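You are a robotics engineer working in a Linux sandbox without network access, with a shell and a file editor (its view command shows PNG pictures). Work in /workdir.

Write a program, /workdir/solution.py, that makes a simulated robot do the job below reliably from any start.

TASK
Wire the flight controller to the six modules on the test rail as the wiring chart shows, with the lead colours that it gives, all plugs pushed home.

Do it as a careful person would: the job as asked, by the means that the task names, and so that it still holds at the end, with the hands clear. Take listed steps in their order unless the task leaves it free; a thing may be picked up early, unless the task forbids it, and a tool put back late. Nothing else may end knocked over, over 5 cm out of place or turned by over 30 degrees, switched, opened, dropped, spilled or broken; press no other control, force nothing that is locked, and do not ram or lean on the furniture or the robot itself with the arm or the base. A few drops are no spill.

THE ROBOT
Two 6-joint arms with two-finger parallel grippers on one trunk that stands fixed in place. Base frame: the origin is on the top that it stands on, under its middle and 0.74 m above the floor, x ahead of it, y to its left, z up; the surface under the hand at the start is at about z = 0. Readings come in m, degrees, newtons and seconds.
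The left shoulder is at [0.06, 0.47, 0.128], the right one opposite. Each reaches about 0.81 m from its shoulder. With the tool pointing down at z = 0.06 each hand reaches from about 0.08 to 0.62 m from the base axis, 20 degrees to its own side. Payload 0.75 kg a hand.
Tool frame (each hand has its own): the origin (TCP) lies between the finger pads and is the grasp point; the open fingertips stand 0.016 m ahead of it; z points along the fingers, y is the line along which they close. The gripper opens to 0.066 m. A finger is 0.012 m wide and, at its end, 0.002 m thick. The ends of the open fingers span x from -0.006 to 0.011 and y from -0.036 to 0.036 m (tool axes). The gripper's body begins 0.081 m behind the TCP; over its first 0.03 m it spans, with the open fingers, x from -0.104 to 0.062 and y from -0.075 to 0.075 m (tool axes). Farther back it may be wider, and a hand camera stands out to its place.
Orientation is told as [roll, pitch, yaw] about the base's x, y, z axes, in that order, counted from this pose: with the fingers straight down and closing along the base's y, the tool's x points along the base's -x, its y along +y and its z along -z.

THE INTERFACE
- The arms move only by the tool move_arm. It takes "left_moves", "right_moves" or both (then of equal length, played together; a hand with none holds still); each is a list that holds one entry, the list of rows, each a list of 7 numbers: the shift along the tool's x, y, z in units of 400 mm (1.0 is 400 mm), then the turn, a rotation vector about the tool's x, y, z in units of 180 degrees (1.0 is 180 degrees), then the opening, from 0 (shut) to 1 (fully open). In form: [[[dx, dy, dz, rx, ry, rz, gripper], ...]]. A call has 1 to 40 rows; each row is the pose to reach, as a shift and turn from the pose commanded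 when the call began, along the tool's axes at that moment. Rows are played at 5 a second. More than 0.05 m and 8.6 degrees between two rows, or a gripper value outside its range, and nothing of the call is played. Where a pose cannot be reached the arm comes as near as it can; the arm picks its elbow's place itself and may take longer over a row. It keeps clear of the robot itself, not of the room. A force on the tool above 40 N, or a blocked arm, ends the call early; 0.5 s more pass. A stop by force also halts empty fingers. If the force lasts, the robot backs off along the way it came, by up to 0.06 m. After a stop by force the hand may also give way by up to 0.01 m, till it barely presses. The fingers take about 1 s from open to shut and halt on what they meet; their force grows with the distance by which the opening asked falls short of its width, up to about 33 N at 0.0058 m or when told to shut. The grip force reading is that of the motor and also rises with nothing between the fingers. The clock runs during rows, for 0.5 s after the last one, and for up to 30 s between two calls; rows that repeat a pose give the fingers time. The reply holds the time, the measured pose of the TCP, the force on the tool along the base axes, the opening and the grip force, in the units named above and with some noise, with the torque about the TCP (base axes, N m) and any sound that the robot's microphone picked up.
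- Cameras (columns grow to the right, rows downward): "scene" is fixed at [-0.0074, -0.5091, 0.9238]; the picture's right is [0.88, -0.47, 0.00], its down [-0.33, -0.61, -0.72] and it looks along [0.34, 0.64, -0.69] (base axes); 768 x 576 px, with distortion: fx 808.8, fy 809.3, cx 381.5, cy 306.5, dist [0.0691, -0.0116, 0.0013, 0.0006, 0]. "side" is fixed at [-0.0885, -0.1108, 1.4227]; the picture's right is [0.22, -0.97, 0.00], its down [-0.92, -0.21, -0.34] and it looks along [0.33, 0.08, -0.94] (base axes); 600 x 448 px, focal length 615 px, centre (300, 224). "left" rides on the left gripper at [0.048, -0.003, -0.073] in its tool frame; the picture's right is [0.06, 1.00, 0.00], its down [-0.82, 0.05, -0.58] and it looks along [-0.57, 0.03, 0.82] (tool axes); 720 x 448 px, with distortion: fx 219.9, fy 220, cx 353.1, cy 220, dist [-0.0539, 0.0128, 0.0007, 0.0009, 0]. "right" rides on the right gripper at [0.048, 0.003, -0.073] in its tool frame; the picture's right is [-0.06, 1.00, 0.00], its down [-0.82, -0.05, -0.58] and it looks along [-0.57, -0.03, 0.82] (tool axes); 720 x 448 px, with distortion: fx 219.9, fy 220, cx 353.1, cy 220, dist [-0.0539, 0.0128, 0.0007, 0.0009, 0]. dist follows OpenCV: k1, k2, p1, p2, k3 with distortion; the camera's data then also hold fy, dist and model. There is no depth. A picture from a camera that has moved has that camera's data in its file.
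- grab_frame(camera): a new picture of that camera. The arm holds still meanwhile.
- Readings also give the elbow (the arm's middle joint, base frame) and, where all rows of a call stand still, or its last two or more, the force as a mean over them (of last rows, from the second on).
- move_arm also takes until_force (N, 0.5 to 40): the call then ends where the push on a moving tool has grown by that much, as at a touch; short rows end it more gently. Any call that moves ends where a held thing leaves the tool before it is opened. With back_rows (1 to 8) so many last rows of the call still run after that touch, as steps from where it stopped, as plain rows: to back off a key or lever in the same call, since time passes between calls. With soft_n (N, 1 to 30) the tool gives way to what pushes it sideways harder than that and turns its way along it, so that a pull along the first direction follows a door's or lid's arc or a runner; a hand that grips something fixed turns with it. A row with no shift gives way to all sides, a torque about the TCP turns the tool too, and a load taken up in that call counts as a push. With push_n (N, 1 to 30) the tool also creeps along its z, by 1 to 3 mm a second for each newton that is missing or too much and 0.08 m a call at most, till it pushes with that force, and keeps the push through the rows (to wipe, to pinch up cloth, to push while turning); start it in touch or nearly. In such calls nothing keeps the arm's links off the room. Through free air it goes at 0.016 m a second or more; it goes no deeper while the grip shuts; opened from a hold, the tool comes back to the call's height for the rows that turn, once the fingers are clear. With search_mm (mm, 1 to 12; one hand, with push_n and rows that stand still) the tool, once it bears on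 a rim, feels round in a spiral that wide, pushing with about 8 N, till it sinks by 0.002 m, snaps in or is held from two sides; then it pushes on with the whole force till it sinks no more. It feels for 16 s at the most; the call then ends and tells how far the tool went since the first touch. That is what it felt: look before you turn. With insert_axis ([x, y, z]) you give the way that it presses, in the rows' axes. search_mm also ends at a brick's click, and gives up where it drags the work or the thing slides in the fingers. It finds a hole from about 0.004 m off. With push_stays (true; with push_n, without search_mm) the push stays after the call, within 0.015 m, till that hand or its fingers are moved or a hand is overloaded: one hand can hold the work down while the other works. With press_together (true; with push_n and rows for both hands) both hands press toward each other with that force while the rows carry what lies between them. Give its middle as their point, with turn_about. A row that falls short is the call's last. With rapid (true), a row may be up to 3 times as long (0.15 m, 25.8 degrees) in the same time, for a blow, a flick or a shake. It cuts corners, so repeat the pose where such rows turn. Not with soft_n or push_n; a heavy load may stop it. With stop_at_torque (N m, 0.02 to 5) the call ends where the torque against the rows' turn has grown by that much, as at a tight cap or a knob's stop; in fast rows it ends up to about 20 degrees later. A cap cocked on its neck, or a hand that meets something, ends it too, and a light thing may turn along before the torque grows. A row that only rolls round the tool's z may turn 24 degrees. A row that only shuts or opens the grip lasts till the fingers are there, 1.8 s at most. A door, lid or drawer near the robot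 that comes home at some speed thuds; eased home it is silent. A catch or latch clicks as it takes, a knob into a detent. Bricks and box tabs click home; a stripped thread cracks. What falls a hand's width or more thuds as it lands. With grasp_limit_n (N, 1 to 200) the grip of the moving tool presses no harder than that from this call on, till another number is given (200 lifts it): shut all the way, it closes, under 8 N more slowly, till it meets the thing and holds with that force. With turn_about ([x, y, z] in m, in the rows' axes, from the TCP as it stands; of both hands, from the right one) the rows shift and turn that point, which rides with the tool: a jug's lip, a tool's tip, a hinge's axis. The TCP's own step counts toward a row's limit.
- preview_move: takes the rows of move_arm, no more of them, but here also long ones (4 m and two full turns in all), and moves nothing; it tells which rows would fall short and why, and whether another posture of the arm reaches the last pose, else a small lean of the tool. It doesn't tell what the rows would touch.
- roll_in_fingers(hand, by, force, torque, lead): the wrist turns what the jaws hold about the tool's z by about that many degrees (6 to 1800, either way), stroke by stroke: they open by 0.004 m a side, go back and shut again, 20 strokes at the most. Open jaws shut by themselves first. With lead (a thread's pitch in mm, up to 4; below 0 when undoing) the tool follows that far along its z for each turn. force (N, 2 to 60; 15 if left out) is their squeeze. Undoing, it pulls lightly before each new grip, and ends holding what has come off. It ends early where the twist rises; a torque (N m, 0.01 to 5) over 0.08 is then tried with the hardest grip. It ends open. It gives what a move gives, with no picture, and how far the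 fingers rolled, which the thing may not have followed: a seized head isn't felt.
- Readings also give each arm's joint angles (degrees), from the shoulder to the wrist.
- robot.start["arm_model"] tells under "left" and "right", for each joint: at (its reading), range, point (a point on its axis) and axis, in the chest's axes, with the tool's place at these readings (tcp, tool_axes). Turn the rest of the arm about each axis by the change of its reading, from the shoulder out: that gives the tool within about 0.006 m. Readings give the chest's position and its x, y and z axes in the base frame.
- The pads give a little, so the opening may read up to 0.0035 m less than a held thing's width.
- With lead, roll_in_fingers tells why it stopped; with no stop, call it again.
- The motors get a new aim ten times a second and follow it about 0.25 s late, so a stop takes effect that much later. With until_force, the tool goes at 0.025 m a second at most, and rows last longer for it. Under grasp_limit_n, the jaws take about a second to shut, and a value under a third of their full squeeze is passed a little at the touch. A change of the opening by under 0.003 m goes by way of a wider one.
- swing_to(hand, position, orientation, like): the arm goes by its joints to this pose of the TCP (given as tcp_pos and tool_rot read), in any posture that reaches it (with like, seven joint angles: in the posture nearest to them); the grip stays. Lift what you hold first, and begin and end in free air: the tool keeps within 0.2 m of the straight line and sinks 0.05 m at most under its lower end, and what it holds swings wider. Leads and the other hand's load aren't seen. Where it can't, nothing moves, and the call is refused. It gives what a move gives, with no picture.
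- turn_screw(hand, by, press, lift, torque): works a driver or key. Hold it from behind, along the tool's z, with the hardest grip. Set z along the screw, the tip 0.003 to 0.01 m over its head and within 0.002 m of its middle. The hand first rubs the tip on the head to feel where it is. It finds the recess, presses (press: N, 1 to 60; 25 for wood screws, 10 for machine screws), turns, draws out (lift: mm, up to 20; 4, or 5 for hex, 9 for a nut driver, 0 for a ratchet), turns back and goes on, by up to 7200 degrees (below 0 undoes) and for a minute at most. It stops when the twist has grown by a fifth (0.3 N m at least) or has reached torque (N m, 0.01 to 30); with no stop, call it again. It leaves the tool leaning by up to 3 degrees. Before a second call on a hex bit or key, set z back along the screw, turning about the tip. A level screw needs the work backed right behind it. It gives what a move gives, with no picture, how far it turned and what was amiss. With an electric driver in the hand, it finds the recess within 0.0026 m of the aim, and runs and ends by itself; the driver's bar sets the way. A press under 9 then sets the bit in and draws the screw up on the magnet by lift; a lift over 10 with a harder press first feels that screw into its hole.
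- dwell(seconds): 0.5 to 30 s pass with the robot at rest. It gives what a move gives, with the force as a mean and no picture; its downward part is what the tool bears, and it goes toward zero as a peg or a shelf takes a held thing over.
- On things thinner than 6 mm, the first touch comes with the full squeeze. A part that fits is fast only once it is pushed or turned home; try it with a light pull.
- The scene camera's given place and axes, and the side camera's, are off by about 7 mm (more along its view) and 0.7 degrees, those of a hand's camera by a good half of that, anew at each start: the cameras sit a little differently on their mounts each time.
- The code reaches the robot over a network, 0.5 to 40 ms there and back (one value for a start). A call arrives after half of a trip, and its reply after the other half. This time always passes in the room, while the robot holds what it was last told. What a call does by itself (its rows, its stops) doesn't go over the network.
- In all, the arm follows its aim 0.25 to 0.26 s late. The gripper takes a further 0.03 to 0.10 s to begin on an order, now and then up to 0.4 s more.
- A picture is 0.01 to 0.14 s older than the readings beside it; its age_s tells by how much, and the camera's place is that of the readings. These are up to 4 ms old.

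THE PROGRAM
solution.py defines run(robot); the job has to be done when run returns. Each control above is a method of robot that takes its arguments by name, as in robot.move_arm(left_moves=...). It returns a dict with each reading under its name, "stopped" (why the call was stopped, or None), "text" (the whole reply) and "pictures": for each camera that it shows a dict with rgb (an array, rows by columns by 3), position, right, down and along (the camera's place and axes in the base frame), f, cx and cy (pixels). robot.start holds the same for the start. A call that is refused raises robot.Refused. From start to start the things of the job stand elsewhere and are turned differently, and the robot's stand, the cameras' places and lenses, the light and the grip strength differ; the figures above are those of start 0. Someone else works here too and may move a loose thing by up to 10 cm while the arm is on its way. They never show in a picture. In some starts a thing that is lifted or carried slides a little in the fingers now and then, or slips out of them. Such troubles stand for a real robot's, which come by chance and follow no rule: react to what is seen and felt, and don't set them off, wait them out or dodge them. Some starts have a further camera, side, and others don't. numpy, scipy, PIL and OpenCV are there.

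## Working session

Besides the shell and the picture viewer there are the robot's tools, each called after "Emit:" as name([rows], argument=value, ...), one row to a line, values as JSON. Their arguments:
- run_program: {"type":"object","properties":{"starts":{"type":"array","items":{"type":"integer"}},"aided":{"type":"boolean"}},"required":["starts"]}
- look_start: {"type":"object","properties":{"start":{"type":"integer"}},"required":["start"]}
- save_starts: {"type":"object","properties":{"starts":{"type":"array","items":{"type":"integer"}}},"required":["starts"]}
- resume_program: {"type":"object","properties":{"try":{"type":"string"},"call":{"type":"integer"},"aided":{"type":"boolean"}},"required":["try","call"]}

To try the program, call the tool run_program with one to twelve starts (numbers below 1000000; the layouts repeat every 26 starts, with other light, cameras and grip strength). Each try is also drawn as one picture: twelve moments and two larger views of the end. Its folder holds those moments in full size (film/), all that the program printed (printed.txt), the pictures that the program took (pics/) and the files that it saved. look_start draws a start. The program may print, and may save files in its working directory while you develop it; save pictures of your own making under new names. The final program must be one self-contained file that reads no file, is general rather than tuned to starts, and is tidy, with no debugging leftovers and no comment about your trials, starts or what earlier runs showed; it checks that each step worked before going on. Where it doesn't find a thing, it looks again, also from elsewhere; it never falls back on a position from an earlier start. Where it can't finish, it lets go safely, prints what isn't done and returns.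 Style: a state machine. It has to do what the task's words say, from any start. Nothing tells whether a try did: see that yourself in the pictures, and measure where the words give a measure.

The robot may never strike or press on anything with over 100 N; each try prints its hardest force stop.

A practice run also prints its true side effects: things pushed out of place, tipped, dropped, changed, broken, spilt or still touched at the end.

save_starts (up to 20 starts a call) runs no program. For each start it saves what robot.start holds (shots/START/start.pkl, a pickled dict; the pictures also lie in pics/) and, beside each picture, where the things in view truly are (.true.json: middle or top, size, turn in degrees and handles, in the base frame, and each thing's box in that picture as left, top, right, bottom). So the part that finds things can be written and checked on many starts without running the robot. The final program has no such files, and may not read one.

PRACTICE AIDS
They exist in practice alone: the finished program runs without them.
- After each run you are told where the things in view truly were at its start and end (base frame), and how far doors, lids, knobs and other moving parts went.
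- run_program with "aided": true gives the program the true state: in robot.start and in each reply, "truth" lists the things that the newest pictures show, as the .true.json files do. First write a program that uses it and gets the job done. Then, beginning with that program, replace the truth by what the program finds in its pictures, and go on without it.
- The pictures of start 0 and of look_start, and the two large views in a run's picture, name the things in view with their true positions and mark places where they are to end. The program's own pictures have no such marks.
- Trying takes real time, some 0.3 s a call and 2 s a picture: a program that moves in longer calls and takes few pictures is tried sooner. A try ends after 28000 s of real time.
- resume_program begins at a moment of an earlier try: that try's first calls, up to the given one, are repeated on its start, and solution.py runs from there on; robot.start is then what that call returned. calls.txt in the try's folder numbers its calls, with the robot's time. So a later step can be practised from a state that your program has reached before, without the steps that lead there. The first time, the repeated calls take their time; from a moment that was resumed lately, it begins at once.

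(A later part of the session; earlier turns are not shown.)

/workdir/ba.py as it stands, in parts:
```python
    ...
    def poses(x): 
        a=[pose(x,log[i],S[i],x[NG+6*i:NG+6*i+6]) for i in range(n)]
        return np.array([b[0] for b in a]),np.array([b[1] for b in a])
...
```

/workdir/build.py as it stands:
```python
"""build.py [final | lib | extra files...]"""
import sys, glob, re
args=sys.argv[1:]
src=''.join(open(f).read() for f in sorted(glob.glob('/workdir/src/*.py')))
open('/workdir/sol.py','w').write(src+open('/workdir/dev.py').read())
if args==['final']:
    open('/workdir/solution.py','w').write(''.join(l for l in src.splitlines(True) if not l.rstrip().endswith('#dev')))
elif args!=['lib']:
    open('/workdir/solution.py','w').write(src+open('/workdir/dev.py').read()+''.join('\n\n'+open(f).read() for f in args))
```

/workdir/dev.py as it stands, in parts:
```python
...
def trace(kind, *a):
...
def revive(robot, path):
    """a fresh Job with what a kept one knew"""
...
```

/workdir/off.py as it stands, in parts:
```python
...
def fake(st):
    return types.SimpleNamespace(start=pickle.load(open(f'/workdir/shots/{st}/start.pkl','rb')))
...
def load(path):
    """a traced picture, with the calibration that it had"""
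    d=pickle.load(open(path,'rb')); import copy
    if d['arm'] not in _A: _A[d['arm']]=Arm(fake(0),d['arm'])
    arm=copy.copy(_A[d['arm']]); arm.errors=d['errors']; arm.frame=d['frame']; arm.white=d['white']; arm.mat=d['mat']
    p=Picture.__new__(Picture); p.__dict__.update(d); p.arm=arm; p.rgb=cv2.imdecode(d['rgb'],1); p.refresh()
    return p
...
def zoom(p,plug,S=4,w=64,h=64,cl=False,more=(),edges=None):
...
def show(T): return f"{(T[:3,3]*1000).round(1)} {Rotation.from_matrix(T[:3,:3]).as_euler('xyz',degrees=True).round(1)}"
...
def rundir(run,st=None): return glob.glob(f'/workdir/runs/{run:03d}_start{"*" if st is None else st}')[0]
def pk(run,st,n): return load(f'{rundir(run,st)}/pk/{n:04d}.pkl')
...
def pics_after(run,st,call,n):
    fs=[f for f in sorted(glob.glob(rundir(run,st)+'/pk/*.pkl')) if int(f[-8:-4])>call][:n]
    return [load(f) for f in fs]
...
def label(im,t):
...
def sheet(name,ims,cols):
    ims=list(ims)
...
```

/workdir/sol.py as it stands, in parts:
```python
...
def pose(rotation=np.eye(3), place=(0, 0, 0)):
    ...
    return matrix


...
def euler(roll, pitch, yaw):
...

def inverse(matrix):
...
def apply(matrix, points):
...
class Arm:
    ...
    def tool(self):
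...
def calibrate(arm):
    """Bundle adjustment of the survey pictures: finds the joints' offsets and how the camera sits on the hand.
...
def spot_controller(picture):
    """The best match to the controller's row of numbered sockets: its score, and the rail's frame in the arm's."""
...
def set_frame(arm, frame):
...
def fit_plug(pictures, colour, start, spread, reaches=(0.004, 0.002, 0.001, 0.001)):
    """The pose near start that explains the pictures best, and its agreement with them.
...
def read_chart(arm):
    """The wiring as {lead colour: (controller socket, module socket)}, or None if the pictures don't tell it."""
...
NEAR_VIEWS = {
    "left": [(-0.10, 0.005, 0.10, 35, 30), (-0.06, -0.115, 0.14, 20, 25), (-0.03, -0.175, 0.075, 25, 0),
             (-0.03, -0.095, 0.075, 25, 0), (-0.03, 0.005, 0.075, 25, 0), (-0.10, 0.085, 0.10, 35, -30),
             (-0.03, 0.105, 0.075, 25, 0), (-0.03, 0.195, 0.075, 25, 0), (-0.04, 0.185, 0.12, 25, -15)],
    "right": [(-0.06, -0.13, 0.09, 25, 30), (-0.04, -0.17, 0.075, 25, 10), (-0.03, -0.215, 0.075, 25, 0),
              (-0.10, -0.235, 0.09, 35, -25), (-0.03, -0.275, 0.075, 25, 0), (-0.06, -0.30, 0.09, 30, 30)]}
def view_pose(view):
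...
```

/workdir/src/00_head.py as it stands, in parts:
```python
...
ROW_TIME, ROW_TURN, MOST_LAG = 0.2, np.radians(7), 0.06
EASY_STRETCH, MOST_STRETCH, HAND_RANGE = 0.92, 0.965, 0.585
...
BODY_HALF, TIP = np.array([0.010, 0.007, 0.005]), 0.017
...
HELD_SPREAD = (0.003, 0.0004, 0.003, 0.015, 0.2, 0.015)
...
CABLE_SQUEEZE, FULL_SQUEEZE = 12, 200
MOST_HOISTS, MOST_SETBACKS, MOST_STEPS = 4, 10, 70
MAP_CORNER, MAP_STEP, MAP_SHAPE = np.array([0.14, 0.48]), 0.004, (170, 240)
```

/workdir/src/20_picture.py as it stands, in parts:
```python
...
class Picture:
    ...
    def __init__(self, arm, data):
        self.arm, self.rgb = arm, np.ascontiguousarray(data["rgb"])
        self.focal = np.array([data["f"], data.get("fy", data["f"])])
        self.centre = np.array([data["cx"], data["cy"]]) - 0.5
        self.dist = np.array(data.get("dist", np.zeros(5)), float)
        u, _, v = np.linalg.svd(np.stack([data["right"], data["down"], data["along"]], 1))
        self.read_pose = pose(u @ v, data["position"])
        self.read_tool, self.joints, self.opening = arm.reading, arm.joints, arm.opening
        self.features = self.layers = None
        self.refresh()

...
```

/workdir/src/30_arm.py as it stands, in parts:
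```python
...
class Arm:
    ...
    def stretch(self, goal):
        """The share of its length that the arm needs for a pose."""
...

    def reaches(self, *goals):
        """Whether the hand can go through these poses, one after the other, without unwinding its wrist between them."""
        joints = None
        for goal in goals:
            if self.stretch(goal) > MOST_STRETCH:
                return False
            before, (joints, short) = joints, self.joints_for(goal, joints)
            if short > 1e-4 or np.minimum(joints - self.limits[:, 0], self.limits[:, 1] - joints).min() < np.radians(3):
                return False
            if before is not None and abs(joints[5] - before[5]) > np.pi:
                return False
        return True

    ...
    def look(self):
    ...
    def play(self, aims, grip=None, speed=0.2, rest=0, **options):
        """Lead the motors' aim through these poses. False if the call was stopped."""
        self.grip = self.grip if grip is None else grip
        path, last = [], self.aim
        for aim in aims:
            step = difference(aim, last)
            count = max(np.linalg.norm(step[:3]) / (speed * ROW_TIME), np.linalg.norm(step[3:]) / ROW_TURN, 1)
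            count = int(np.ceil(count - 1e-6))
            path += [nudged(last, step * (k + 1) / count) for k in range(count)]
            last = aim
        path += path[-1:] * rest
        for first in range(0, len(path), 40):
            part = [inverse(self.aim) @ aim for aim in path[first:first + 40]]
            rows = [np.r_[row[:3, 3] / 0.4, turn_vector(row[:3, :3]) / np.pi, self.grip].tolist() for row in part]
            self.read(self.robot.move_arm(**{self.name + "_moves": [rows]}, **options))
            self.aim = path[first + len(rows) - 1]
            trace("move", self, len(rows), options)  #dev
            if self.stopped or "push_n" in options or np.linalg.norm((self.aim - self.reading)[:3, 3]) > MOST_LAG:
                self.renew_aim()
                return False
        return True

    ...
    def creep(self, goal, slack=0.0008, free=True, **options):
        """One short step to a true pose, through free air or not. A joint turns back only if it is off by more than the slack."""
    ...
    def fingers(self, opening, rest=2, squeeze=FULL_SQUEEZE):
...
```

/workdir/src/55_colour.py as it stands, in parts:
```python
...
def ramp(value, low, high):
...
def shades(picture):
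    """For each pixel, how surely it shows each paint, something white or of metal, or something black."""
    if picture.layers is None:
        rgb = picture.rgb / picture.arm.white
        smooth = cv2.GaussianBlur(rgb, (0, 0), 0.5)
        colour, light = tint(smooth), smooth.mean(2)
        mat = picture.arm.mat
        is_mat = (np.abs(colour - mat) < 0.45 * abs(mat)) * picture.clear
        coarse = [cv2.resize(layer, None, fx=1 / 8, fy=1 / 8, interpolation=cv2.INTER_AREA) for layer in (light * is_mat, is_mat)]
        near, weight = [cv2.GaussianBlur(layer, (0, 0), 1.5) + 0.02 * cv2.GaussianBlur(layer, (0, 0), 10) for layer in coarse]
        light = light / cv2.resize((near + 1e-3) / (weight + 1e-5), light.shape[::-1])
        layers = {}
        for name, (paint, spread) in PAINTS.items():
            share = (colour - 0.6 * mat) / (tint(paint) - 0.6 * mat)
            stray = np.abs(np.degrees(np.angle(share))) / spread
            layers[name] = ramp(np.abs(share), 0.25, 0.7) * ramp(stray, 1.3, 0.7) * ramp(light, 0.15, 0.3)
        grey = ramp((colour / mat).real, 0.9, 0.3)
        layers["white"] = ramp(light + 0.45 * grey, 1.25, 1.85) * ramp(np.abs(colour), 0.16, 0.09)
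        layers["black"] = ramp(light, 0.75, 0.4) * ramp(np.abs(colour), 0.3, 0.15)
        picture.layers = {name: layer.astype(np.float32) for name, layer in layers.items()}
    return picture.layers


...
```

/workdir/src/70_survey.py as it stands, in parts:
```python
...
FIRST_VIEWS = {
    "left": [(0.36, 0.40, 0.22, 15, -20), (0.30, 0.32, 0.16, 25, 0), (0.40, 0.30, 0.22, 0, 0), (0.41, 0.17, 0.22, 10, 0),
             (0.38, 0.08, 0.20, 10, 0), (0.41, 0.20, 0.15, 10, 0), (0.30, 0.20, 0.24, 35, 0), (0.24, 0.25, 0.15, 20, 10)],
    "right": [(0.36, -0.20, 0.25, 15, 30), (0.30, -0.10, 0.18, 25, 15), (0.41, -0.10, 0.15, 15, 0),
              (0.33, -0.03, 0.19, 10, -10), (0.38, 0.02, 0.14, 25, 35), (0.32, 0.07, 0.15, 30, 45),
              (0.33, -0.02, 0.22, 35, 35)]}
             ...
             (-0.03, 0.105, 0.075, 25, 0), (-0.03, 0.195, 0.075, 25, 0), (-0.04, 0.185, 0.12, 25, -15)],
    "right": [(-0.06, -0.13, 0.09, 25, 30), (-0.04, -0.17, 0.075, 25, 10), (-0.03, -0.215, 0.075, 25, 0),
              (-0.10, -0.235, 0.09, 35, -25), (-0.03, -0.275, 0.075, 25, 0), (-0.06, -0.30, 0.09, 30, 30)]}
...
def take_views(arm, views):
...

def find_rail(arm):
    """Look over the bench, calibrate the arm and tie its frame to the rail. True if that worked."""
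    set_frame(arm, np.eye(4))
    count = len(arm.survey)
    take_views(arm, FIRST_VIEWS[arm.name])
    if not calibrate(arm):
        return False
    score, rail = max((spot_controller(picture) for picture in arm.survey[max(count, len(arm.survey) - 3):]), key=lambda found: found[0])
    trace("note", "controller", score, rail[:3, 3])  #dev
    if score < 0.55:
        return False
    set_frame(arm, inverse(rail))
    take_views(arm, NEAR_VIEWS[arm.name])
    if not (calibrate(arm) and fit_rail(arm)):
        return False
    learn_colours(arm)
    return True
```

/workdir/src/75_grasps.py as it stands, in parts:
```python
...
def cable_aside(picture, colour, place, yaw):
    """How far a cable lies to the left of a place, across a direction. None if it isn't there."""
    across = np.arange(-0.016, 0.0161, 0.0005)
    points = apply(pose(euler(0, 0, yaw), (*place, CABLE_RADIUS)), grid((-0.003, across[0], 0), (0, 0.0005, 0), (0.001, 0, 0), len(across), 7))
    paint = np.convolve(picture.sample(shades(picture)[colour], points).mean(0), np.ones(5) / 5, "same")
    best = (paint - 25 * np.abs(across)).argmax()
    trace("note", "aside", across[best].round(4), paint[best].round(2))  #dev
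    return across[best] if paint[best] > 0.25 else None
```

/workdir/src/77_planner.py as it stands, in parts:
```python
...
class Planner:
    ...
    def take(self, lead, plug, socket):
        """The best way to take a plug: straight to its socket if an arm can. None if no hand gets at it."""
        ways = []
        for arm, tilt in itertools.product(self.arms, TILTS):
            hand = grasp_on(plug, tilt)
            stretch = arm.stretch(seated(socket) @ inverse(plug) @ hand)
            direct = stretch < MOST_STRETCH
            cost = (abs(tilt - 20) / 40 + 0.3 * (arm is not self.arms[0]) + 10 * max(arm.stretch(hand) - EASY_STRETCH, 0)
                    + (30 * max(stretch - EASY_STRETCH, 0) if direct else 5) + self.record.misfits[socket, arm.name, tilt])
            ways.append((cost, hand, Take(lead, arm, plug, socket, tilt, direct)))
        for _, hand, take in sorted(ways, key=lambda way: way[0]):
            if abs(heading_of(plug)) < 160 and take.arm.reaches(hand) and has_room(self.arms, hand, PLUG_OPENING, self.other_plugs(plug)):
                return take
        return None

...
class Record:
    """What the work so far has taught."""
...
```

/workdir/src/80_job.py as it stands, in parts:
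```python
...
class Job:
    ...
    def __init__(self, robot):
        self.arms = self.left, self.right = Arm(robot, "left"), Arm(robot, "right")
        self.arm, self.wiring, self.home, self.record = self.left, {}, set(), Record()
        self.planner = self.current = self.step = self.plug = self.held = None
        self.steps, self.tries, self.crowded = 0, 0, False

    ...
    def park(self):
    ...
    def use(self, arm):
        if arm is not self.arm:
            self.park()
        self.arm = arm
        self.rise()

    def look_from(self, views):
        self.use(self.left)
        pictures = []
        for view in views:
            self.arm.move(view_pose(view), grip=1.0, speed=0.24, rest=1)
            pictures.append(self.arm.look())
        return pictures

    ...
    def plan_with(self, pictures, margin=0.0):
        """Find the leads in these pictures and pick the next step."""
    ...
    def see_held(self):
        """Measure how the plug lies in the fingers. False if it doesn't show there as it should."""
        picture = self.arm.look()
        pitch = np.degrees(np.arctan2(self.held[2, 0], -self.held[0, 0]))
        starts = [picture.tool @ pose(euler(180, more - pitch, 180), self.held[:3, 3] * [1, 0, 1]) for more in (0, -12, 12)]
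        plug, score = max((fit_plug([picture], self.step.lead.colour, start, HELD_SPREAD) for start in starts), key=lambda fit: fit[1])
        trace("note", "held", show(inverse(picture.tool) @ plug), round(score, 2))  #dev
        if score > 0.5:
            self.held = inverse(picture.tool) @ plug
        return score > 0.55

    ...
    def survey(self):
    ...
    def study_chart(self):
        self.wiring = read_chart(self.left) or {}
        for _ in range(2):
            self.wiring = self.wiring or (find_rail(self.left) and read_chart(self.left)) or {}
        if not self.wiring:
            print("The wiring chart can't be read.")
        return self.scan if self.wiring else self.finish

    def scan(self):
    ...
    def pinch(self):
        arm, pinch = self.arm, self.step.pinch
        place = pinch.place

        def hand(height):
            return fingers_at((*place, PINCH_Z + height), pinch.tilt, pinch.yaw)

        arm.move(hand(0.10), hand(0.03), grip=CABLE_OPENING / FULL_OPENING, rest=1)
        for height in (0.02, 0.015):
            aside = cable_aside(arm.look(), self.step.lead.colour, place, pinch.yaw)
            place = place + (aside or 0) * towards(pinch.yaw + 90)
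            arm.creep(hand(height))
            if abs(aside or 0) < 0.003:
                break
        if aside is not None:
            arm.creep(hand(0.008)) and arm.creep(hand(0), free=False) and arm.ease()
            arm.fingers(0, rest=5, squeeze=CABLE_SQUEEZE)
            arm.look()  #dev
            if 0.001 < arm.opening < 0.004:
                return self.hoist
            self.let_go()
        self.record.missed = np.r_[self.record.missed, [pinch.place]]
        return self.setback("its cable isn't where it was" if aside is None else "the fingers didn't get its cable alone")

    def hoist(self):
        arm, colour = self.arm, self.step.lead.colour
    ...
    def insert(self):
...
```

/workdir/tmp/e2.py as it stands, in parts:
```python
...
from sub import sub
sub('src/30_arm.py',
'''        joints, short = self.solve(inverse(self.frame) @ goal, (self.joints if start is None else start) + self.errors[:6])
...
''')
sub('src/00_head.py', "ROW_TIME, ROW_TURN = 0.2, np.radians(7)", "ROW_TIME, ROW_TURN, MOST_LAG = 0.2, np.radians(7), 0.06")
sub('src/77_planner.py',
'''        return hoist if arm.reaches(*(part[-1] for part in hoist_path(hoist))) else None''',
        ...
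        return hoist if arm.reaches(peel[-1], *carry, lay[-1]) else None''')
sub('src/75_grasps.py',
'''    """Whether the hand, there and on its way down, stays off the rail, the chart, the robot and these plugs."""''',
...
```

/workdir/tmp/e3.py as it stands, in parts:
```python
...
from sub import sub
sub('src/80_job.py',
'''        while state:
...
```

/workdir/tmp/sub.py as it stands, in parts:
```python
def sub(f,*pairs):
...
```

```bash
cd /workdir; grep -h "^# in " runs/023_*/log.txt | awk '{print $4,$5,$NF}' | sort | uniq -c; grep -h "^# in " runs/023_*/log.txt | awk '{print $3,$4,$NF}' | sort -n | uniq -c;  awk '/== scan call 294/{f=1} f{print} /== withdraw/{if(f&&++n>1) exit}' runs/023_start105/log.txt | grep -v "^# \(plugs\|course\|seated\|options\)" | cut -c1-250 | tail -42
```

```text
      5 left 0 False
      3 left 20 False
    111 left 20 True
      3 left 30 False
     13 left 30 True
      1 right 20 False
     12 right 20 True
     11 0 left True
     11 1 left True
      5 2 left False
     14 2 left True
     11 3 left True
     11 4 left True
     11 5 left True
     11 6 left True
     11 7 left True
     11 8 left True
      3 9 left False
     11 9 left True
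      3 10 left False
     11 10 left True
      1 11 right False
     12 11 right True
317 mv l n5 [-252.1 -157.2   16.9] [  0.   -0.5 101.9] e[ 1.9 -4.9  9. ] F[-2.   3.5  1.1] op12.9 sq28.9 {'grasp_limit_n': 200} 
318 mv l n5 [-253.  -155.6   56. ] [  0.3  -1.2 102. ] e[ 2.7 -6.  23.7] F[-0.1 -1.  -3.5] op12.9 sq29.1  
319 pic left
# held [ 2.   0.4 13.7] [-180.     1.4  179.9] 0.88
== carry call 319 t 995
320 mv l n18 [-48.5  13.7  36.4] [-0.1  1.4 -0.1] e[ 2.  -0.5  5.8] F[-0.7 -0.3  2.4] op12.9 sq29.3  
321 mv l n3 [-40.1  12.8  35.6] [-0.1  1.5  0. ] e[ 4.1 -1.2  9.8] F[-6.4  3.   0.5] op12.9 sq29.0  
322 pic left
# held [ 2.9  0.4 13. ] [179.9   0.4 179.5] 0.98
== align call 322 t 1007
323 mv l n2 [-32.7  14.6  34.8] [ 0.   0.3 -0.6] e[ 5.4 -2.2  9.6] F[-5.2  3.1  0.7] op12.9 sq29.0  
324 mv l n1 [-28.6  14.2  34.7] [ 0.   0.1 -0.6] e[ 4.9 -1.2  9.6] F[-5.7  3.   0.2] op12.9 sq29.1  
325 mv l n1 [-23.7  15.8  33.7] [ 0.3  0.5 -0.5] e[ 4.6 -2.3 10.3] F[-5.5  2.3  0.6] op12.9 sq28.9  
326 mv l n1 [-19.9  14.8  34.4] [ 0.3  0.5 -0.6] e[ 4.1 -2.  10.1] F[-5.9  3.1 -0.7] op12.9 sq28.9  
327 mv l n1 [-16.6  14.4  34. ] [ 0.2  0.4 -0.6] e[ 4.  -1.6 10.5] F[-3.3  1.5  0.5] op12.9 sq28.5  
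# tip [-2.6  0.4 -0. ]
== insert call 327 t 1017
328 mv l n1 [-14.3  15.   33.6] [ 0.2  0.4 -0.7] e[ 5.5 -2.  11.2] F[-6.7  3.6 -0.8] op12.9 sq28.8  
# touch [-0.2  1.  -0.5]
329 mv l n2 [-10.2  12.8  36.5] [ 2.5  2.4 -1.6] e[1.5 0.2 8. ] F[-12.8  -0.7 -14.3] op12.8 sq28.9 {'push_n': 15, 'search_mm': 3} the left tool went since the first touch: [0.0016, -0.0002, 0.0028]
330 mv l n0 [-10.2  13.8  36.2] [ 2.5  2.4 -1.5] e[ 0.  -0.9  0.3] F[-0.4  1.1  5.2] op12.9 sq29.3 {'swing': 1} 
# in 2 left 0 [3.4 0.  1.7] False
331 pic left
== withdraw call 331 t 1046
332 mv l n4 [-38.9  15.   37.1] [ 2.5  2.6 -1.1] e[ 2.5 -3.3 15.5] F[ 7.8 -3.5 -1.1] op12.9 sq28.8  
333 pic left
# held [ 2.9  0.3 13.9] [180.   -5.3 179.9] 0.99
== align call 333 t 1050
334 mv l n2 [-35.   14.2  37.4] [ 0.1 -5.4 -0.2] e[ 3.6 -2.3 14.2] F[ 7.  -4.5 -1.8] op12.9 sq28.7  
335 mv l n3 [-28.   13.6  37.8] [-0.5 -6.1  0.4] e[ 5.2 -2.6  6.9] F[-5.1  3.5  0.4] op12.9 sq29.1  
336 mv l n1 [-25.7  13.7  36.5] [-0.6 -5.5  0.9] e[ 4.5 -2.5  6.4] F[-4.   4.2  0.6] op12.9 sq29.6  
337 mv l n1 [-22.5  12.7  36.1] [-0.2 -5.2 -0. ] e[ 4.6 -1.4  6. ] F[-5.4  2.5 -0.5] op12.9 sq29.5  
338 mv l n1 [-18.6  14.3  35.3] [-0.2 -5.2  0.1] e[ 4.3 -2.1  6.3] F[-4.9  3.4  0.5] op12.9 sq29.1  
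# tip [-3.3  0.1  0.1]
== insert call 338 t 1059
339 mv l n1 [-15.4  13.4  34.6] [-0.2 -5.  -0. ] e[ 5.  -1.3  7. ] F[-6.2  3.5 -1. ] op12.9 sq28.9  
# touch [-0.1 -0.8 -0.6]
340 mv l n2 [-9.6 13.1 35.1] [ 3.2 -2.9 -1.2] e[-0.7 -0.9  6.2] F[-3.1  2.1 -0.1] op12.9 sq29.2 {'push_n': 15, 'search_mm': 3} the left tool went since the first touch: [0.0045, 0.0004, 0.0004] | stopped in row 2 (left hand): it sank and bears again,
341 mv l n0 [-9.6 13.2 35.1] [ 3.3 -2.9 -1.2] e[ 0.  -0.1  0. ] F[-1.1 -0.8  5.1] op12.9 sq29.2 {'swing': 1} 
# in 2 left 0 [ 5.2 -0.4 -0.6] False
342 pic left
== withdraw call 342 t 1082
```

```bash
cd /workdir; cat > tmp/t_h.py <<'E'
from off import *
ims=[]
for st in (104,110,105,106):
    d=rundir(23,st); n=None; col=None
    for l in open(d+'/log.txt'):
        if l.startswith('# step') and 'take' in l: col=l.split()[4]
        m=re.match(r'(\d+) pic',l)
        if m: n=int(m[1])
        if l.startswith('# held') and 0.3<float(l.split()[-1])<0.7:
            p=pk(23,st,n); v=[float(x) for x in re.findall(r'-?\d+\.\d*',l)]
            plug=p.tool@pose(euler(*v[3:6]),np.array(v[:3])/1000)
            ims+=[label(zoom(p,plug,S=3,w=90,h=90),f'{st} {n} {col} {v[-1]}'),zoom(p,plug,S=3,w=90,h=90,cl=True)]
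sheet('b',ims,6)
E
./py tmp/t_h.py
```

```text
(no output)
```

View /workdir/tmp/b.png

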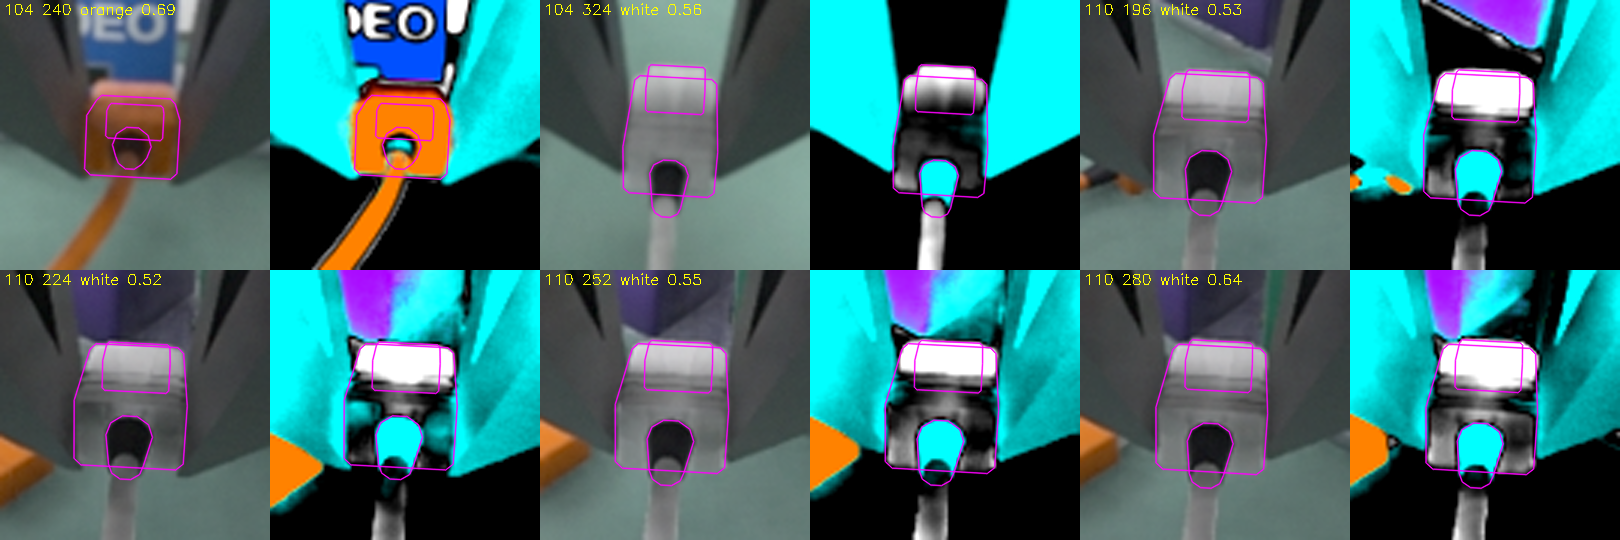

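```bash
cd /workdir; cp -r src tmp/src_023; cat tmp/sub.py; cat > tmp/e1.py <<'E'
import sys; sys.path.insert(0,'/workdir/tmp')
from sub import sub
sub('src/00_head.py','MOST_HOISTS, MOST_SETBACKS, MOST_STEPS = 4, 10, 70','MOST_HOISTS, MOST_SETBACKS, MOST_STEPS = 4, 10, 100')
sub('src/20_picture.py','self.features = self.layers = None\n','self.features, self.layers, self.shadow = None, None, 0.0\n')
sub('src/55_colour.py','ramp(light + 0.45 * grey, 1.25, 1.85)','ramp(light + (0.45 + picture.shadow) * grey, 1.25, 1.85)')
sub('src/30_arm.py','''    def reaches(self, *goals):''','''    def cramped(self, goal):
        """Whether a low pose brings the gripper too near to the arm's own foot or to the trunk."""
        from_foot, from_trunk = (np.linalg.norm(goal[:2, 3] - place[:2]) for place in (self.shoulder, self.frame[:, 3]))
        return goal[2, 3] < 0.12 and (from_foot < 0.185 + 0.08 * np.linalg.norm(goal[:2, 2]) or from_trunk < 0.12)

    def reaches(self, *goals):''',
'if self.stretch(goal) > MOST_STRETCH:','if self.stretch(goal) > MOST_STRETCH or self.cramped(goal):',
'''            if self.stopped or "push_n" in options or np.linalg.norm((self.aim - self.reading)[:3, 3]) > MOST_LAG:
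''','''            short = "out of reach" in self.text or np.linalg.norm((self.aim - self.reading)[:3, 3]) > MOST_LAG
            if self.stopped or short or "push_n" in options:
''','"""Lead the motors\' aim through these poses. False if the call was stopped."""','"""Lead the motors\' aim through these poses. False if the call was stopped or fell short."""')
sub('src/70_survey.py','''def find_rail(arm):
    """Look over the bench, calibrate the arm and tie its frame to the rail. True if that worked."""
    set_frame(arm, np.eye(4))
    count = len(arm.survey)
    take_views(arm, FIRST_VIEWS[arm.name])
    if not calibrate(arm):
        return False
    score, rail = max((spot_controller(picture) for picture in arm.survey[max(count, len(arm.survey) - 3):]), key=lambda found: found[0])
    trace("note", "controller", score, rail[:3, 3])  #dev
    if score < 0.55:
        return False
    set_frame(arm, inverse(rail))
''','''def find_rail(arm, guide=None):
    """Look over the bench, calibrate the arm and tie its frame to the rail. True if that worked.

    A guide is an arm that knows already where the rail is."""
    set_frame(arm, np.eye(4))
    take_views(arm, FIRST_VIEWS[arm.name])
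    if not calibrate(arm):
        return False
    if guide:
        set_frame(arm, guide.frame)
    else:
        score, rail = max((spot_controller(picture) for picture in arm.survey[-3:]), key=lambda found: found[0])
        trace("note", "controller", score, rail[:3, 3])  #dev
        if score < 0.55:
            return False
        set_frame(arm, inverse(rail))
''','"right": [(-0.06, -0.13, 0.09, 25, 30), (-0.04, -0.17, 0.075, 25, 10)','"right": [(-0.07, -0.15, 0.09, 30, 35), (-0.04, -0.18, 0.075, 25, 10)')
sub('src/75_grasps.py','np.arange(-0.016, 0.0161, 0.0005)','np.arange(-0.024, 0.0241, 0.0005)')
sub('src/77_planner.py','direct = stretch < MOST_STRETCH','direct = stretch < MOST_STRETCH and tilt > 0      # upright fingers would meet the rail')
sub('src/80_job.py','self.arm, self.wiring, self.home, self.record = self.left, {}, set(), Record()','self.arm, self.wiring, self.home, self.record = self.right, {}, set(), Record()',
'''        self.park()
        for arm in (self.right, self.left):
            self.use(arm)
            if not any(find_rail(arm) for _ in range(3)):
''','''        for arm, guide in ((self.left, None), (self.right, self.left)):
            self.use(arm)
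            if not any(find_rail(arm, guide) for _ in range(3)):
''','''        self.wiring = read_chart(self.left) or {}
        for _ in range(2):
''','''        self.use(self.left)
        self.wiring = read_chart(self.left) or {}
        for _ in range(2):
''','''        picture = self.arm.look()
        pitch =''','''        picture = self.arm.look()
        picture.shadow = 0.4
        pitch =''',
'''            arm.fingers(0, rest=5, squeeze=CABLE_SQUEEZE)
            arm.look()  #dev
''','''            arm.fingers(0, rest=5, squeeze=CABLE_SQUEEZE)
            for height in np.arange(0.004, 0.021, 0.004):       # a cable may arch, and the fingers meet at their ends alone
                if arm.opening <= 0.001:
                    arm.fingers(0.009)
                    arm.creep(hand(height))
                    arm.fingers(0, rest=5, squeeze=CABLE_SQUEEZE)
                    trace("note", "felt", round(height * 1000), round(arm.opening * 1000, 1))  #dev
            arm.look()  #dev
''')
E
python3 tmp/e1.py; sed -i 's/p.arm=arm; p.rgb=/p.shadow=0.0; p.arm=arm; p.rgb=/' off.py; python3 build.py
cat > tmp/t_h2.py <<'E'
from off import *
res={}
for st in (104,105,106,107,108,109,110,111,113,114,115):
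    d=rundir(23,st); n=None; col=None
    for l in open(d+'/log.txt'):
        if l.startswith('# step') and 'take' in l: col=l.split()[4]
        m=re.match(r'(\d+) pic',l)
        if m: n=int(m[1])
        if l.startswith('# held') and (col=='white' or n%5==0):
            v=[float(x) for x in re.findall(r'-?\d+\.\d*',l)]
            out=[]
            for sh in (0,0.4):
                p=pk(23,st,n); p.layers=None; p.shadow=sh
                starts=[p.tool@pose(euler(180,v[4]+more,180),np.array(v[:3])/1000*[1,0,1]) for more in (0,-12,12)]
                plug,score=max((fit_plug([p],col,s,HELD_SPREAD) for s in starts),key=lambda f:f[1])
                out.append((inverse(p.tool)@plug,score))
            tips=[apply(o[0],(TIP,0,0))*1000 for o in out]
            res.setdefault(col=='white',[]).append((out[0][1],out[1][1],*(tips[1]-tips[0])))
            if col=='white': print(st,n,col,round(out[0][1],2),round(out[1][1],2),(tips[1]-tips[0]).round(1),show(out[0][0]),show(out[1][0]))
for k,v in res.items(): v=np.array(v); print(k,v.mean(0).round(2),v.std(0).round(2),v.min(0).round(2))
E
./py tmp/t_h2.py | tail -40
```

```text
def sub(f,*pairs):
    s=open(f).read()
    for a,b in zip(pairs[::2],pairs[1::2]):
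        assert s.count(a)==1,(f,a,s.count(a))
        s=s.replace(a,b)
    open(f,'w').write(s)
106 334 white 0.99 1.0 [ 0.1 -0.1 -0.1] [ 3.   0.1 11.7] [-179.9    9.6  179.6] [ 3.1 -0.  11.5] [180.    9.2 179.6]
106 362 white 0.96 0.99 [ 0.1 -0.  -0.1] [-0.7  0.2 15.6] [-179.7  -30.4  179.8] [-0.6  0.2 15.5] [-179.7  -30.5  179.9]
106 365 white 0.91 0.99 [ 0.3 -0.2 -0.5] [-0.7  0.  16.1] [-179.7  -30.3  179.8] [-0.5 -0.1 15.6] [-179.9  -30.5  180. ]
107 132 white 0.96 1.0 [ 0.1 -0.  -0.1] [ 1.6  0.5 13.4] [179.8 -21.9 179.8] [ 1.7  0.5 13.3] [179.9 -22.1 179.9]
107 135 white 0.94 0.94 [ 0.3 -0.2 -0.4] [ 1.4  0.6 13.8] [179.9 -20.  179.8] [ 1.6  0.5 13.3] [ 179.9  -20.2 -179.9]
107 175 white 0.94 0.97 [-0.1  0.   0.2] [ 1.1  0.8 13.1] [ 179.9  -26.5 -180. ] [ 1.   0.8 13.2] [179.9 -26.8 179.9]
107 178 white 0.98 0.97 [ 0.1 -0.1 -0.1] [ 1.1  0.7 15. ] [ 179.8  -31.6 -179.9] [ 1.1  0.7 14.9] [ 179.8  -31.6 -179.8]
108 278 white 0.72 0.94 [-0.2  0.1  0.3] [ 1.4  0.7 14. ] [ 180.   -21.5 -179.9] [ 1.2  0.8 14.3] [ 179.9  -21.3 -179.9]
108 281 white 0.89 0.92 [ 0.1 -0.1 -0.5] [ 1.1  0.6 14.5] [179.9 -21.  180. ] [ 1.2  0.6 14.1] [ 179.8  -20.8 -179.9]
108 314 white 0.63 0.86 [-0.4  0.   0.5] [ 0.9  0.3 14.4] [-179.9  -21.8  179.8] [ 0.5  0.4 15. ] [-180.   -21.2  179.9]
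108 317 white 0.92 0.96 [ 0.2 -0.  -0.2] [ 1.4  0.5 16.6] [ 179.8  -20.7 -180. ] [ 1.6  0.5 16.3] [ 179.8  -20.9 -179.9]
109 159 white 0.73 0.9 [-0.3  0.1  0.4] [ 0.3 -0.3 14.4] [-179.8  -20.8  179.9] [ 0.1 -0.2 14.9] [-179.9  -20.4  179.9]
109 162 white 0.94 0.96 [-0.1  0.   0.1] [ 0.2 -0.2 14.7] [-179.9  -20.8  179.8] [ 0.1 -0.1 14.9] [-179.9  -20.6  179.8]
109 202 white 0.87 0.95 [0.1 0.1 0.3] [ 1.4 -0.4 13.7] [-179.8  -20.5  179.6] [ 1.4 -0.3 13.9] [-179.8  -20.9  179.5]
109 205 white 0.92 0.94 [-0.   0.   0.1] [ 1.5 -0.3 14. ] [-179.9  -21.   179.8] [ 1.4 -0.3 14.1] [-179.8  -21.   179.8]
110 136 white 0.95 1.0 [-0.  0.  0.] [ 1.3  0.2 13. ] [ 179.9  -21.1 -179.9] [ 1.3  0.2 13. ] [ 179.9  -21.1 -179.9]
110 139 white 0.89 0.98 [-0. -0.  0.] [ 1.2 -0.1 13.2] [ 179.9  -21.3 -179.8] [ 1.2 -0.1 13.2] [ 179.9  -21.3 -179.8]
110 196 white 0.53 0.83 [-0.2 -0.   0.2] [ 0.4 -0.1 14.2] [-179.9  -34.   179.9] [ 0.2 -0.  14.4] [-179.9  -33.9  179.9]
110 224 white 0.52 0.72 [-0.5  0.   0.7] [-0.9 -0.4 12.5] [-179.9  -35.3  179.9] [-1.4 -0.3 13.2] [-179.9  -35.   179.9]
110 252 white 0.55 0.82 [-0.  0.  0.] [ 1.  -0.  13.8] [ 179.9  -34.7 -179.8] [ 1.  -0.  13.8] [ 179.9  -34.8 -179.8]
110 280 white 0.64 0.87 [ 0.1  0.  -0.1] [ 0.8 -0.2 15.2] [ 179.9  -33.5 -179.5] [ 0.8 -0.2 15.1] [ 179.9  -33.5 -179.6]
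110 283 white 0.85 0.97 [ 0.1  0.  -0.2] [ 0.8 -0.2 15.9] [ 179.9  -33.7 -179.8] [ 1.  -0.2 15.7] [ 179.9  -33.8 -179.9]
111 376 white 0.76 0.98 [-0.  0.  0.] [-1.  -0.4 15.1] [-180.   -15.5  179.9] [-1.  -0.4 15.1] [-180.   -15.4  179.8]
111 379 white 0.95 0.98 [0.  0.  0.2] [ 0.1 -0.2 13.4] [-180.   -16.6 -180. ] [ 0.  -0.2 13.5] [-180.   -16.9 -180. ]
111 438 white 0.93 0.99 [-0.1  0.   0.1] [ 0.2 -0.3 13.1] [-180.   -21.4  179.8] [ 0.1 -0.3 13.2] [-179.9  -21.4  179.8]
111 441 white 0.92 0.93 [-0.  0.  0.] [-0.2 -0.5 14.9] [-179.9  -20.5  179.7] [-0.2 -0.5 14.9] [-179.9  -20.5  179.7]
113 134 white 0.99 0.99 [ 0.1 -0.  -0.2] [-0.  -0.1 14.4] [-179.9  -21.4  179.9] [ 0.1 -0.1 14.2] [-179.9  -21.5  179.8]
113 137 white 0.9 0.91 [ 0.   0.  -0.1] [ 0.1 -0.2 14.2] [-180.   -21.1  179.9] [ 0.2 -0.2 14.2] [-180.   -21.1  179.9]
113 200 white 0.73 0.91 [-0.3 -0.   0.3] [ 1.2  0.1 14.8] [-179.9  -26.4  179.7] [ 1.   0.1 15.3] [-179.9  -25.9  179.7]
113 203 white 0.98 1.0 [-0. -0.  0.] [ 1.  -0.1 14.9] [-179.8  -26.3  179.5] [ 1.  -0.1 14.9] [-179.8  -26.3  179.5]
114 308 white 0.75 0.96 [-0.2 -0.   0.3] [-0.  -0.4 15.3] [-179.9  -21.7  179.5] [-0.2 -0.4 15.7] [-179.8  -21.5  179.5]
114 311 white 0.9 0.9 [-0.1 -0.   0.2] [-0.5 -0.6 15.7] [-179.7  -20.8  179.5] [-0.6 -0.6 15.9] [-179.7  -20.6  179.5]
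114 345 white 0.8 0.91 [ 0.  0. -0.] [ 1.6  0.1 13.9] [ 179.9  -21.9 -179.9] [ 1.6  0.2 13.8] [ 179.9  -21.9 -179.9]
114 348 white 0.92 0.92 [-1.3  0.  -2.1] [ 2.  -0.4 14. ] [ 179.8  -21.5 -179.6] [ 1.2 -0.4 13.5] [ 180.   -16.  -179.7]
115 183 white 0.85 0.94 [-0.1 -0.   0.2] [ 2.3 -0.6 15.9] [-179.9  -21.1  179.8] [ 2.2 -0.7 16.1] [-179.9  -21.   179.9]
115 186 white 0.95 0.97 [-0.  0.  0.] [ 3.1 -0.7 15.5] [-179.9  -21.3 -179.9] [ 3.1 -0.7 15.5] [-179.9  -21.3 -179.9]
115 225 white 0.88 0.98 [-0.2 -0.   0.2] [ 0.9 -0.5 15.3] [-179.9  -21.1  179.6] [ 0.7 -0.5 15.5] [-179.8  -21.   179.6]
115 228 white 0.96 0.97 [ 0.1 -0.  -0.1] [ 1.  -0.6 15.3] [-179.8  -21.   179.6] [ 1.  -0.6 15.3] [-179.8  -21.1  179.7]
False [ 0.93  0.94 -0.02  0.    0.02] [0.05 0.04 0.11 0.02 0.07] [ 0.7   0.7  -0.49 -0.03 -0.14]
True [ 0.85  0.95 -0.07 -0.01  0.02] [0.13 0.05 0.26 0.06 0.41] [ 0.52  0.72 -1.29 -0.17 -2.06]
```

```bash
cd /workdir; cat > tmp/t_h3.py <<'E'
from off import *
ims=[]
for st,n,v in ((114,348,(2,-0.4,14,-21.5)),(110,224,(-0.9,-0.4,12.5,-35.3)),(104,324,(1,0,14,-21))):
  for sh in (0,0.25,0.4):
    p=pk(23,st,n); p.layers=None; p.shadow=sh
    starts=[p.tool@pose(euler(180,v[3]+more,180),np.array(v[:3])/1000*[1,0,1]) for more in (0,-12,12)]
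    fits=[fit_plug([p],'white',s,HELD_SPREAD) for s in starts]
    print(st,sh,[(show(inverse(p.tool)@f[0]),round(f[1],2)) for f in fits])
    plug,score=max(fits,key=lambda f:f[1])
    ims+=[label(zoom(p,plug,S=3,w=90,h=90),f'{st} {n} {sh} {score:.2f}'),zoom(p,plug,S=3,w=90,h=90,cl=True)]
sheet('b',ims,6)
E
./py tmp/t_h3.py
```

```text
114 0 [('[ 1.1 -0.4 13.6] [ 180.   -15.9 -179.7]', 0.85), ('[ 2.  -0.4 14. ] [ 179.8  -21.5 -179.6]', 0.92), ('[ 1.1 -0.3 13.7] [ 180.   -15.8 -179.7]', 0.84)]
114 0.25 [('[ 1.1 -0.4 13.6] [ 180.   -15.9 -179.7]', 0.91), ('[ 1.9 -0.4 14. ] [ 179.8  -21.5 -179.6]', 0.96), ('[ 1.1 -0.3 13.7] [ 180.   -15.7 -179.7]', 0.9)]
114 0.4 [('[ 1.1 -0.4 13.6] [ 180.   -15.9 -179.7]', 0.91), ('[ 1.9 -0.4 14. ] [ 179.9  -21.4 -179.7]', 0.96), ('[ 1.1 -0.3 13.7] [ 180.   -15.8 -179.7]', 0.91)]
110 0 [('[-0.9 -0.4 12.5] [-179.9  -35.2  179.9]', 0.52), ('[-0.9 -0.4 12.4] [-179.9  -35.3  179.9]', 0.52), ('[-1.  -0.4 12.6] [-179.9  -35.2  179.9]', 0.52)]
110 0.25 [('[-1.3 -0.3 13.1] [-179.9  -35.1  179.9]', 0.65), ('[-1.3 -0.3 13. ] [-179.9  -35.1  179.9]', 0.65), ('[-1.3 -0.4 13. ] [-179.8  -35.1  179.9]', 0.65)]
110 0.4 [('[-1.4 -0.4 13.2] [-179.9  -35.   179.8]', 0.72), ('[-1.3 -0.4 13.1] [-179.9  -35.1  179.8]', 0.72), ('[-1.4 -0.3 13.2] [-179.9  -35.   179.8]', 0.72)]
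104 0 [('[ 1.2  0.3 14.2] [-180.   -22.  -179.9]', 0.56), ('[ 1.3  0.3 14. ] [-180.   -22.1 -179.9]', 0.56), ('[ 1.2  0.3 14.4] [-180.   -21.8 -179.9]', 0.56)]
104 0.25 [('[ 0.9  0.4 14.7] [ 180.   -21.9 -179.8]', 0.77), ('[ 1.   0.4 14.5] [ 180.   -22.  -179.8]', 0.77), ('[ 0.8  0.4 14.8] [ 180.   -21.8 -179.8]', 0.77)]
104 0.4 [('[ 0.5  0.4 15.3] [ 179.9  -21.6 -179.7]', 0.88), ('[ 0.6  0.4 15.1] [ 179.9  -21.8 -179.7]', 0.88), ('[ 0.5  0.4 15.4] [ 179.9  -21.5 -179.7]', 0.88)]
```

View /workdir/tmp/b.png

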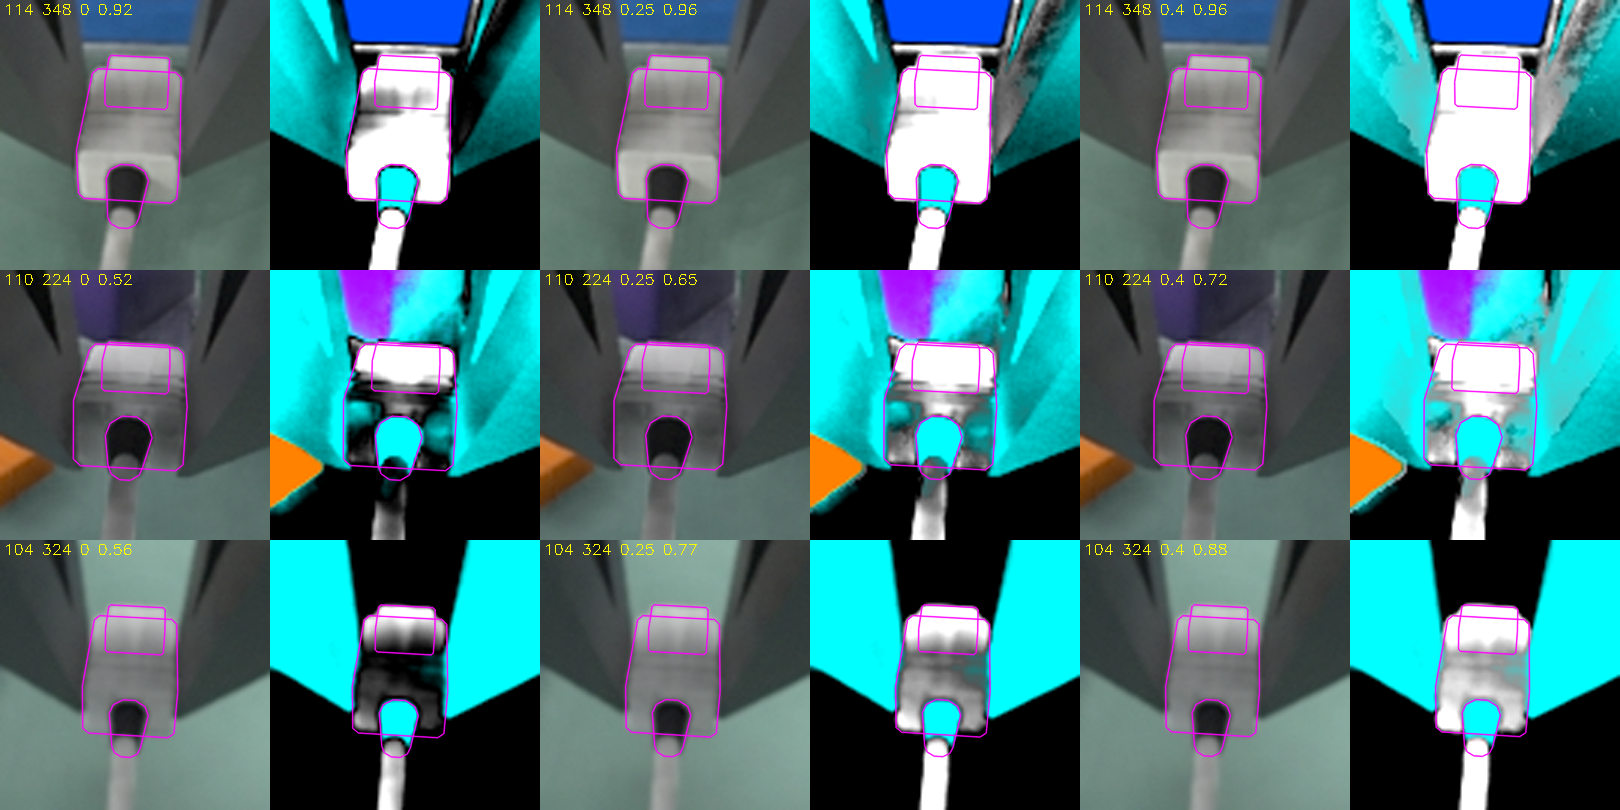

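```bash
cd /workdir; python3 - <<'E'
import sys; sys.path.insert(0,'/workdir/tmp')
from sub import sub
sub('src/80_job.py','picture.shadow = 0.4','picture.shadow = 0.35','for more in (0, -12, 12)]','for more in (0, -7, 7, -14, 14)]')
E
python3 build.py; cat > tmp/t_v.py <<'E'
from off import *
for st in (104,107,112-1,114):
    f=sorted(glob.glob(rundir(23,st)+'/state/*scan.pkl'))[0]
    job=revive(fake(0),f)
    for arm in job.arms:
        print(st,arm.name,[ (arm.reaches(view_pose(v)), round(arm.stretch(view_pose(v)),3)) for v in NEAR_VIEWS[arm.name]])
    c=int(os.path.basename(f)[:4]); job.plan_with(pics_after(23,st,c,5)); print(type(job.step).__name__)
E
./py tmp/t_v.py | grep -v "^plugs\|^course"
```

```text
104 left [(True, np.float64(0.687)), (True, np.float64(0.909)), (True, np.float64(0.921)), (True, np.float64(0.818)), (True, np.float64(0.702)), (True, np.float64(0.477)), (True, np.float64(0.611)), (True, np.float64(0.557)), (True, np.float64(0.576))]
104 right [(True, np.float64(0.887)), (True, np.float64(0.925)), (True, np.float64(0.905)), (True, np.float64(0.877)), (True, np.float64(0.826)), (True, np.float64(0.704))]
options
options white 41.0 Hoist blue; white 8.9 Hoist white; yellow 13.8 Hoist yellow; red 7.8 Hoist white; red 9.7 Hoist red; green 37.2 Hoist blue; green 8.9 Hoist orange; blue 14.0 Hoist blue; orange 36.9 Hoist blue; orange 7.7 Hoist orange;
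Hoist
107 left [(True, np.float64(0.688)), (True, np.float64(0.909)), (True, np.float64(0.921)), (True, np.float64(0.818)), (True, np.float64(0.704)), (True, np.float64(0.48)), (True, np.float64(0.614)), (True, np.float64(0.562)), (True, np.float64(0.58))]
107 right [(True, np.float64(0.9)), (True, np.float64(0.939)), (True, np.float64(0.919)), (True, np.float64(0.887)), (True, np.float64(0.842)), (True, np.float64(0.722))]
options
options white 5.3 Hoist blue; white 6.4 Hoist white; yellow 48.9 Hoist blue; yellow 17.3 Hoist yellow; red 8.3 Hoist blue; red 10.9 Hoist blue; green 38.1 Hoist blue; green 13.4 Hoist green; blue 7.0 Hoist green; blue 11.2 Hoist blue; orange 42.3 Hoist blue; orange 12.3 Hoist yellow;
Hoist
111 left [(True, np.float64(0.695)), (True, np.float64(0.916)), (True, np.float64(0.929)), (True, np.float64(0.825)), (True, np.float64(0.71)), (True, np.float64(0.483)), (True, np.float64(0.617)), (True, np.float64(0.562)), (True, np.float64(0.58))]
111 right [(True, np.float64(0.891)), (True, np.float64(0.93)), (True, np.float64(0.91)), (True, np.float64(0.88)), (True, np.float64(0.832)), (True, np.float64(0.711))]
options
options white 10.1 Hoist blue; white 10.1 Hoist white; yellow 43.9 Hoist blue; yellow 10.0 Hoist orange; red 9.9 Hoist blue; red 15.2 Hoist red; green 37.7 Hoist blue; green 14.3 Hoist green; blue 6.7 Hoist red; blue 9.7 Hoist blue; orange 47.6 Hoist red; orange 15.3 Hoist orange;
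Hoist
114 left [(True, np.float64(0.698)), (True, np.float64(0.919)), (True, np.float64(0.931)), (True, np.float64(0.829)), (True, np.float64(0.714)), (True, np.float64(0.487)), (True, np.float64(0.622)), (True, np.float64(0.568)), (True, np.float64(0.585))]
114 right [(True, np.float64(0.907)), (True, np.float64(0.946)), (True, np.float64(0.926)), (True, np.float64(0.894)), (True, np.float64(0.849)), (True, np.float64(0.728))]
options
options white 9.9 Hoist blue; white 13.0 Hoist white; yellow 50.9 Hoist blue; yellow 12.3 Hoist yellow; red 8.2 Hoist white; red 10.9 Hoist white; green 36.9 Hoist blue; green 9.2 Hoist blue; blue 12.6 Hoist red; blue 13.9 Hoist blue; orange 42.9 Hoist white; orange 12.6 Hoist white;
Hoist
```

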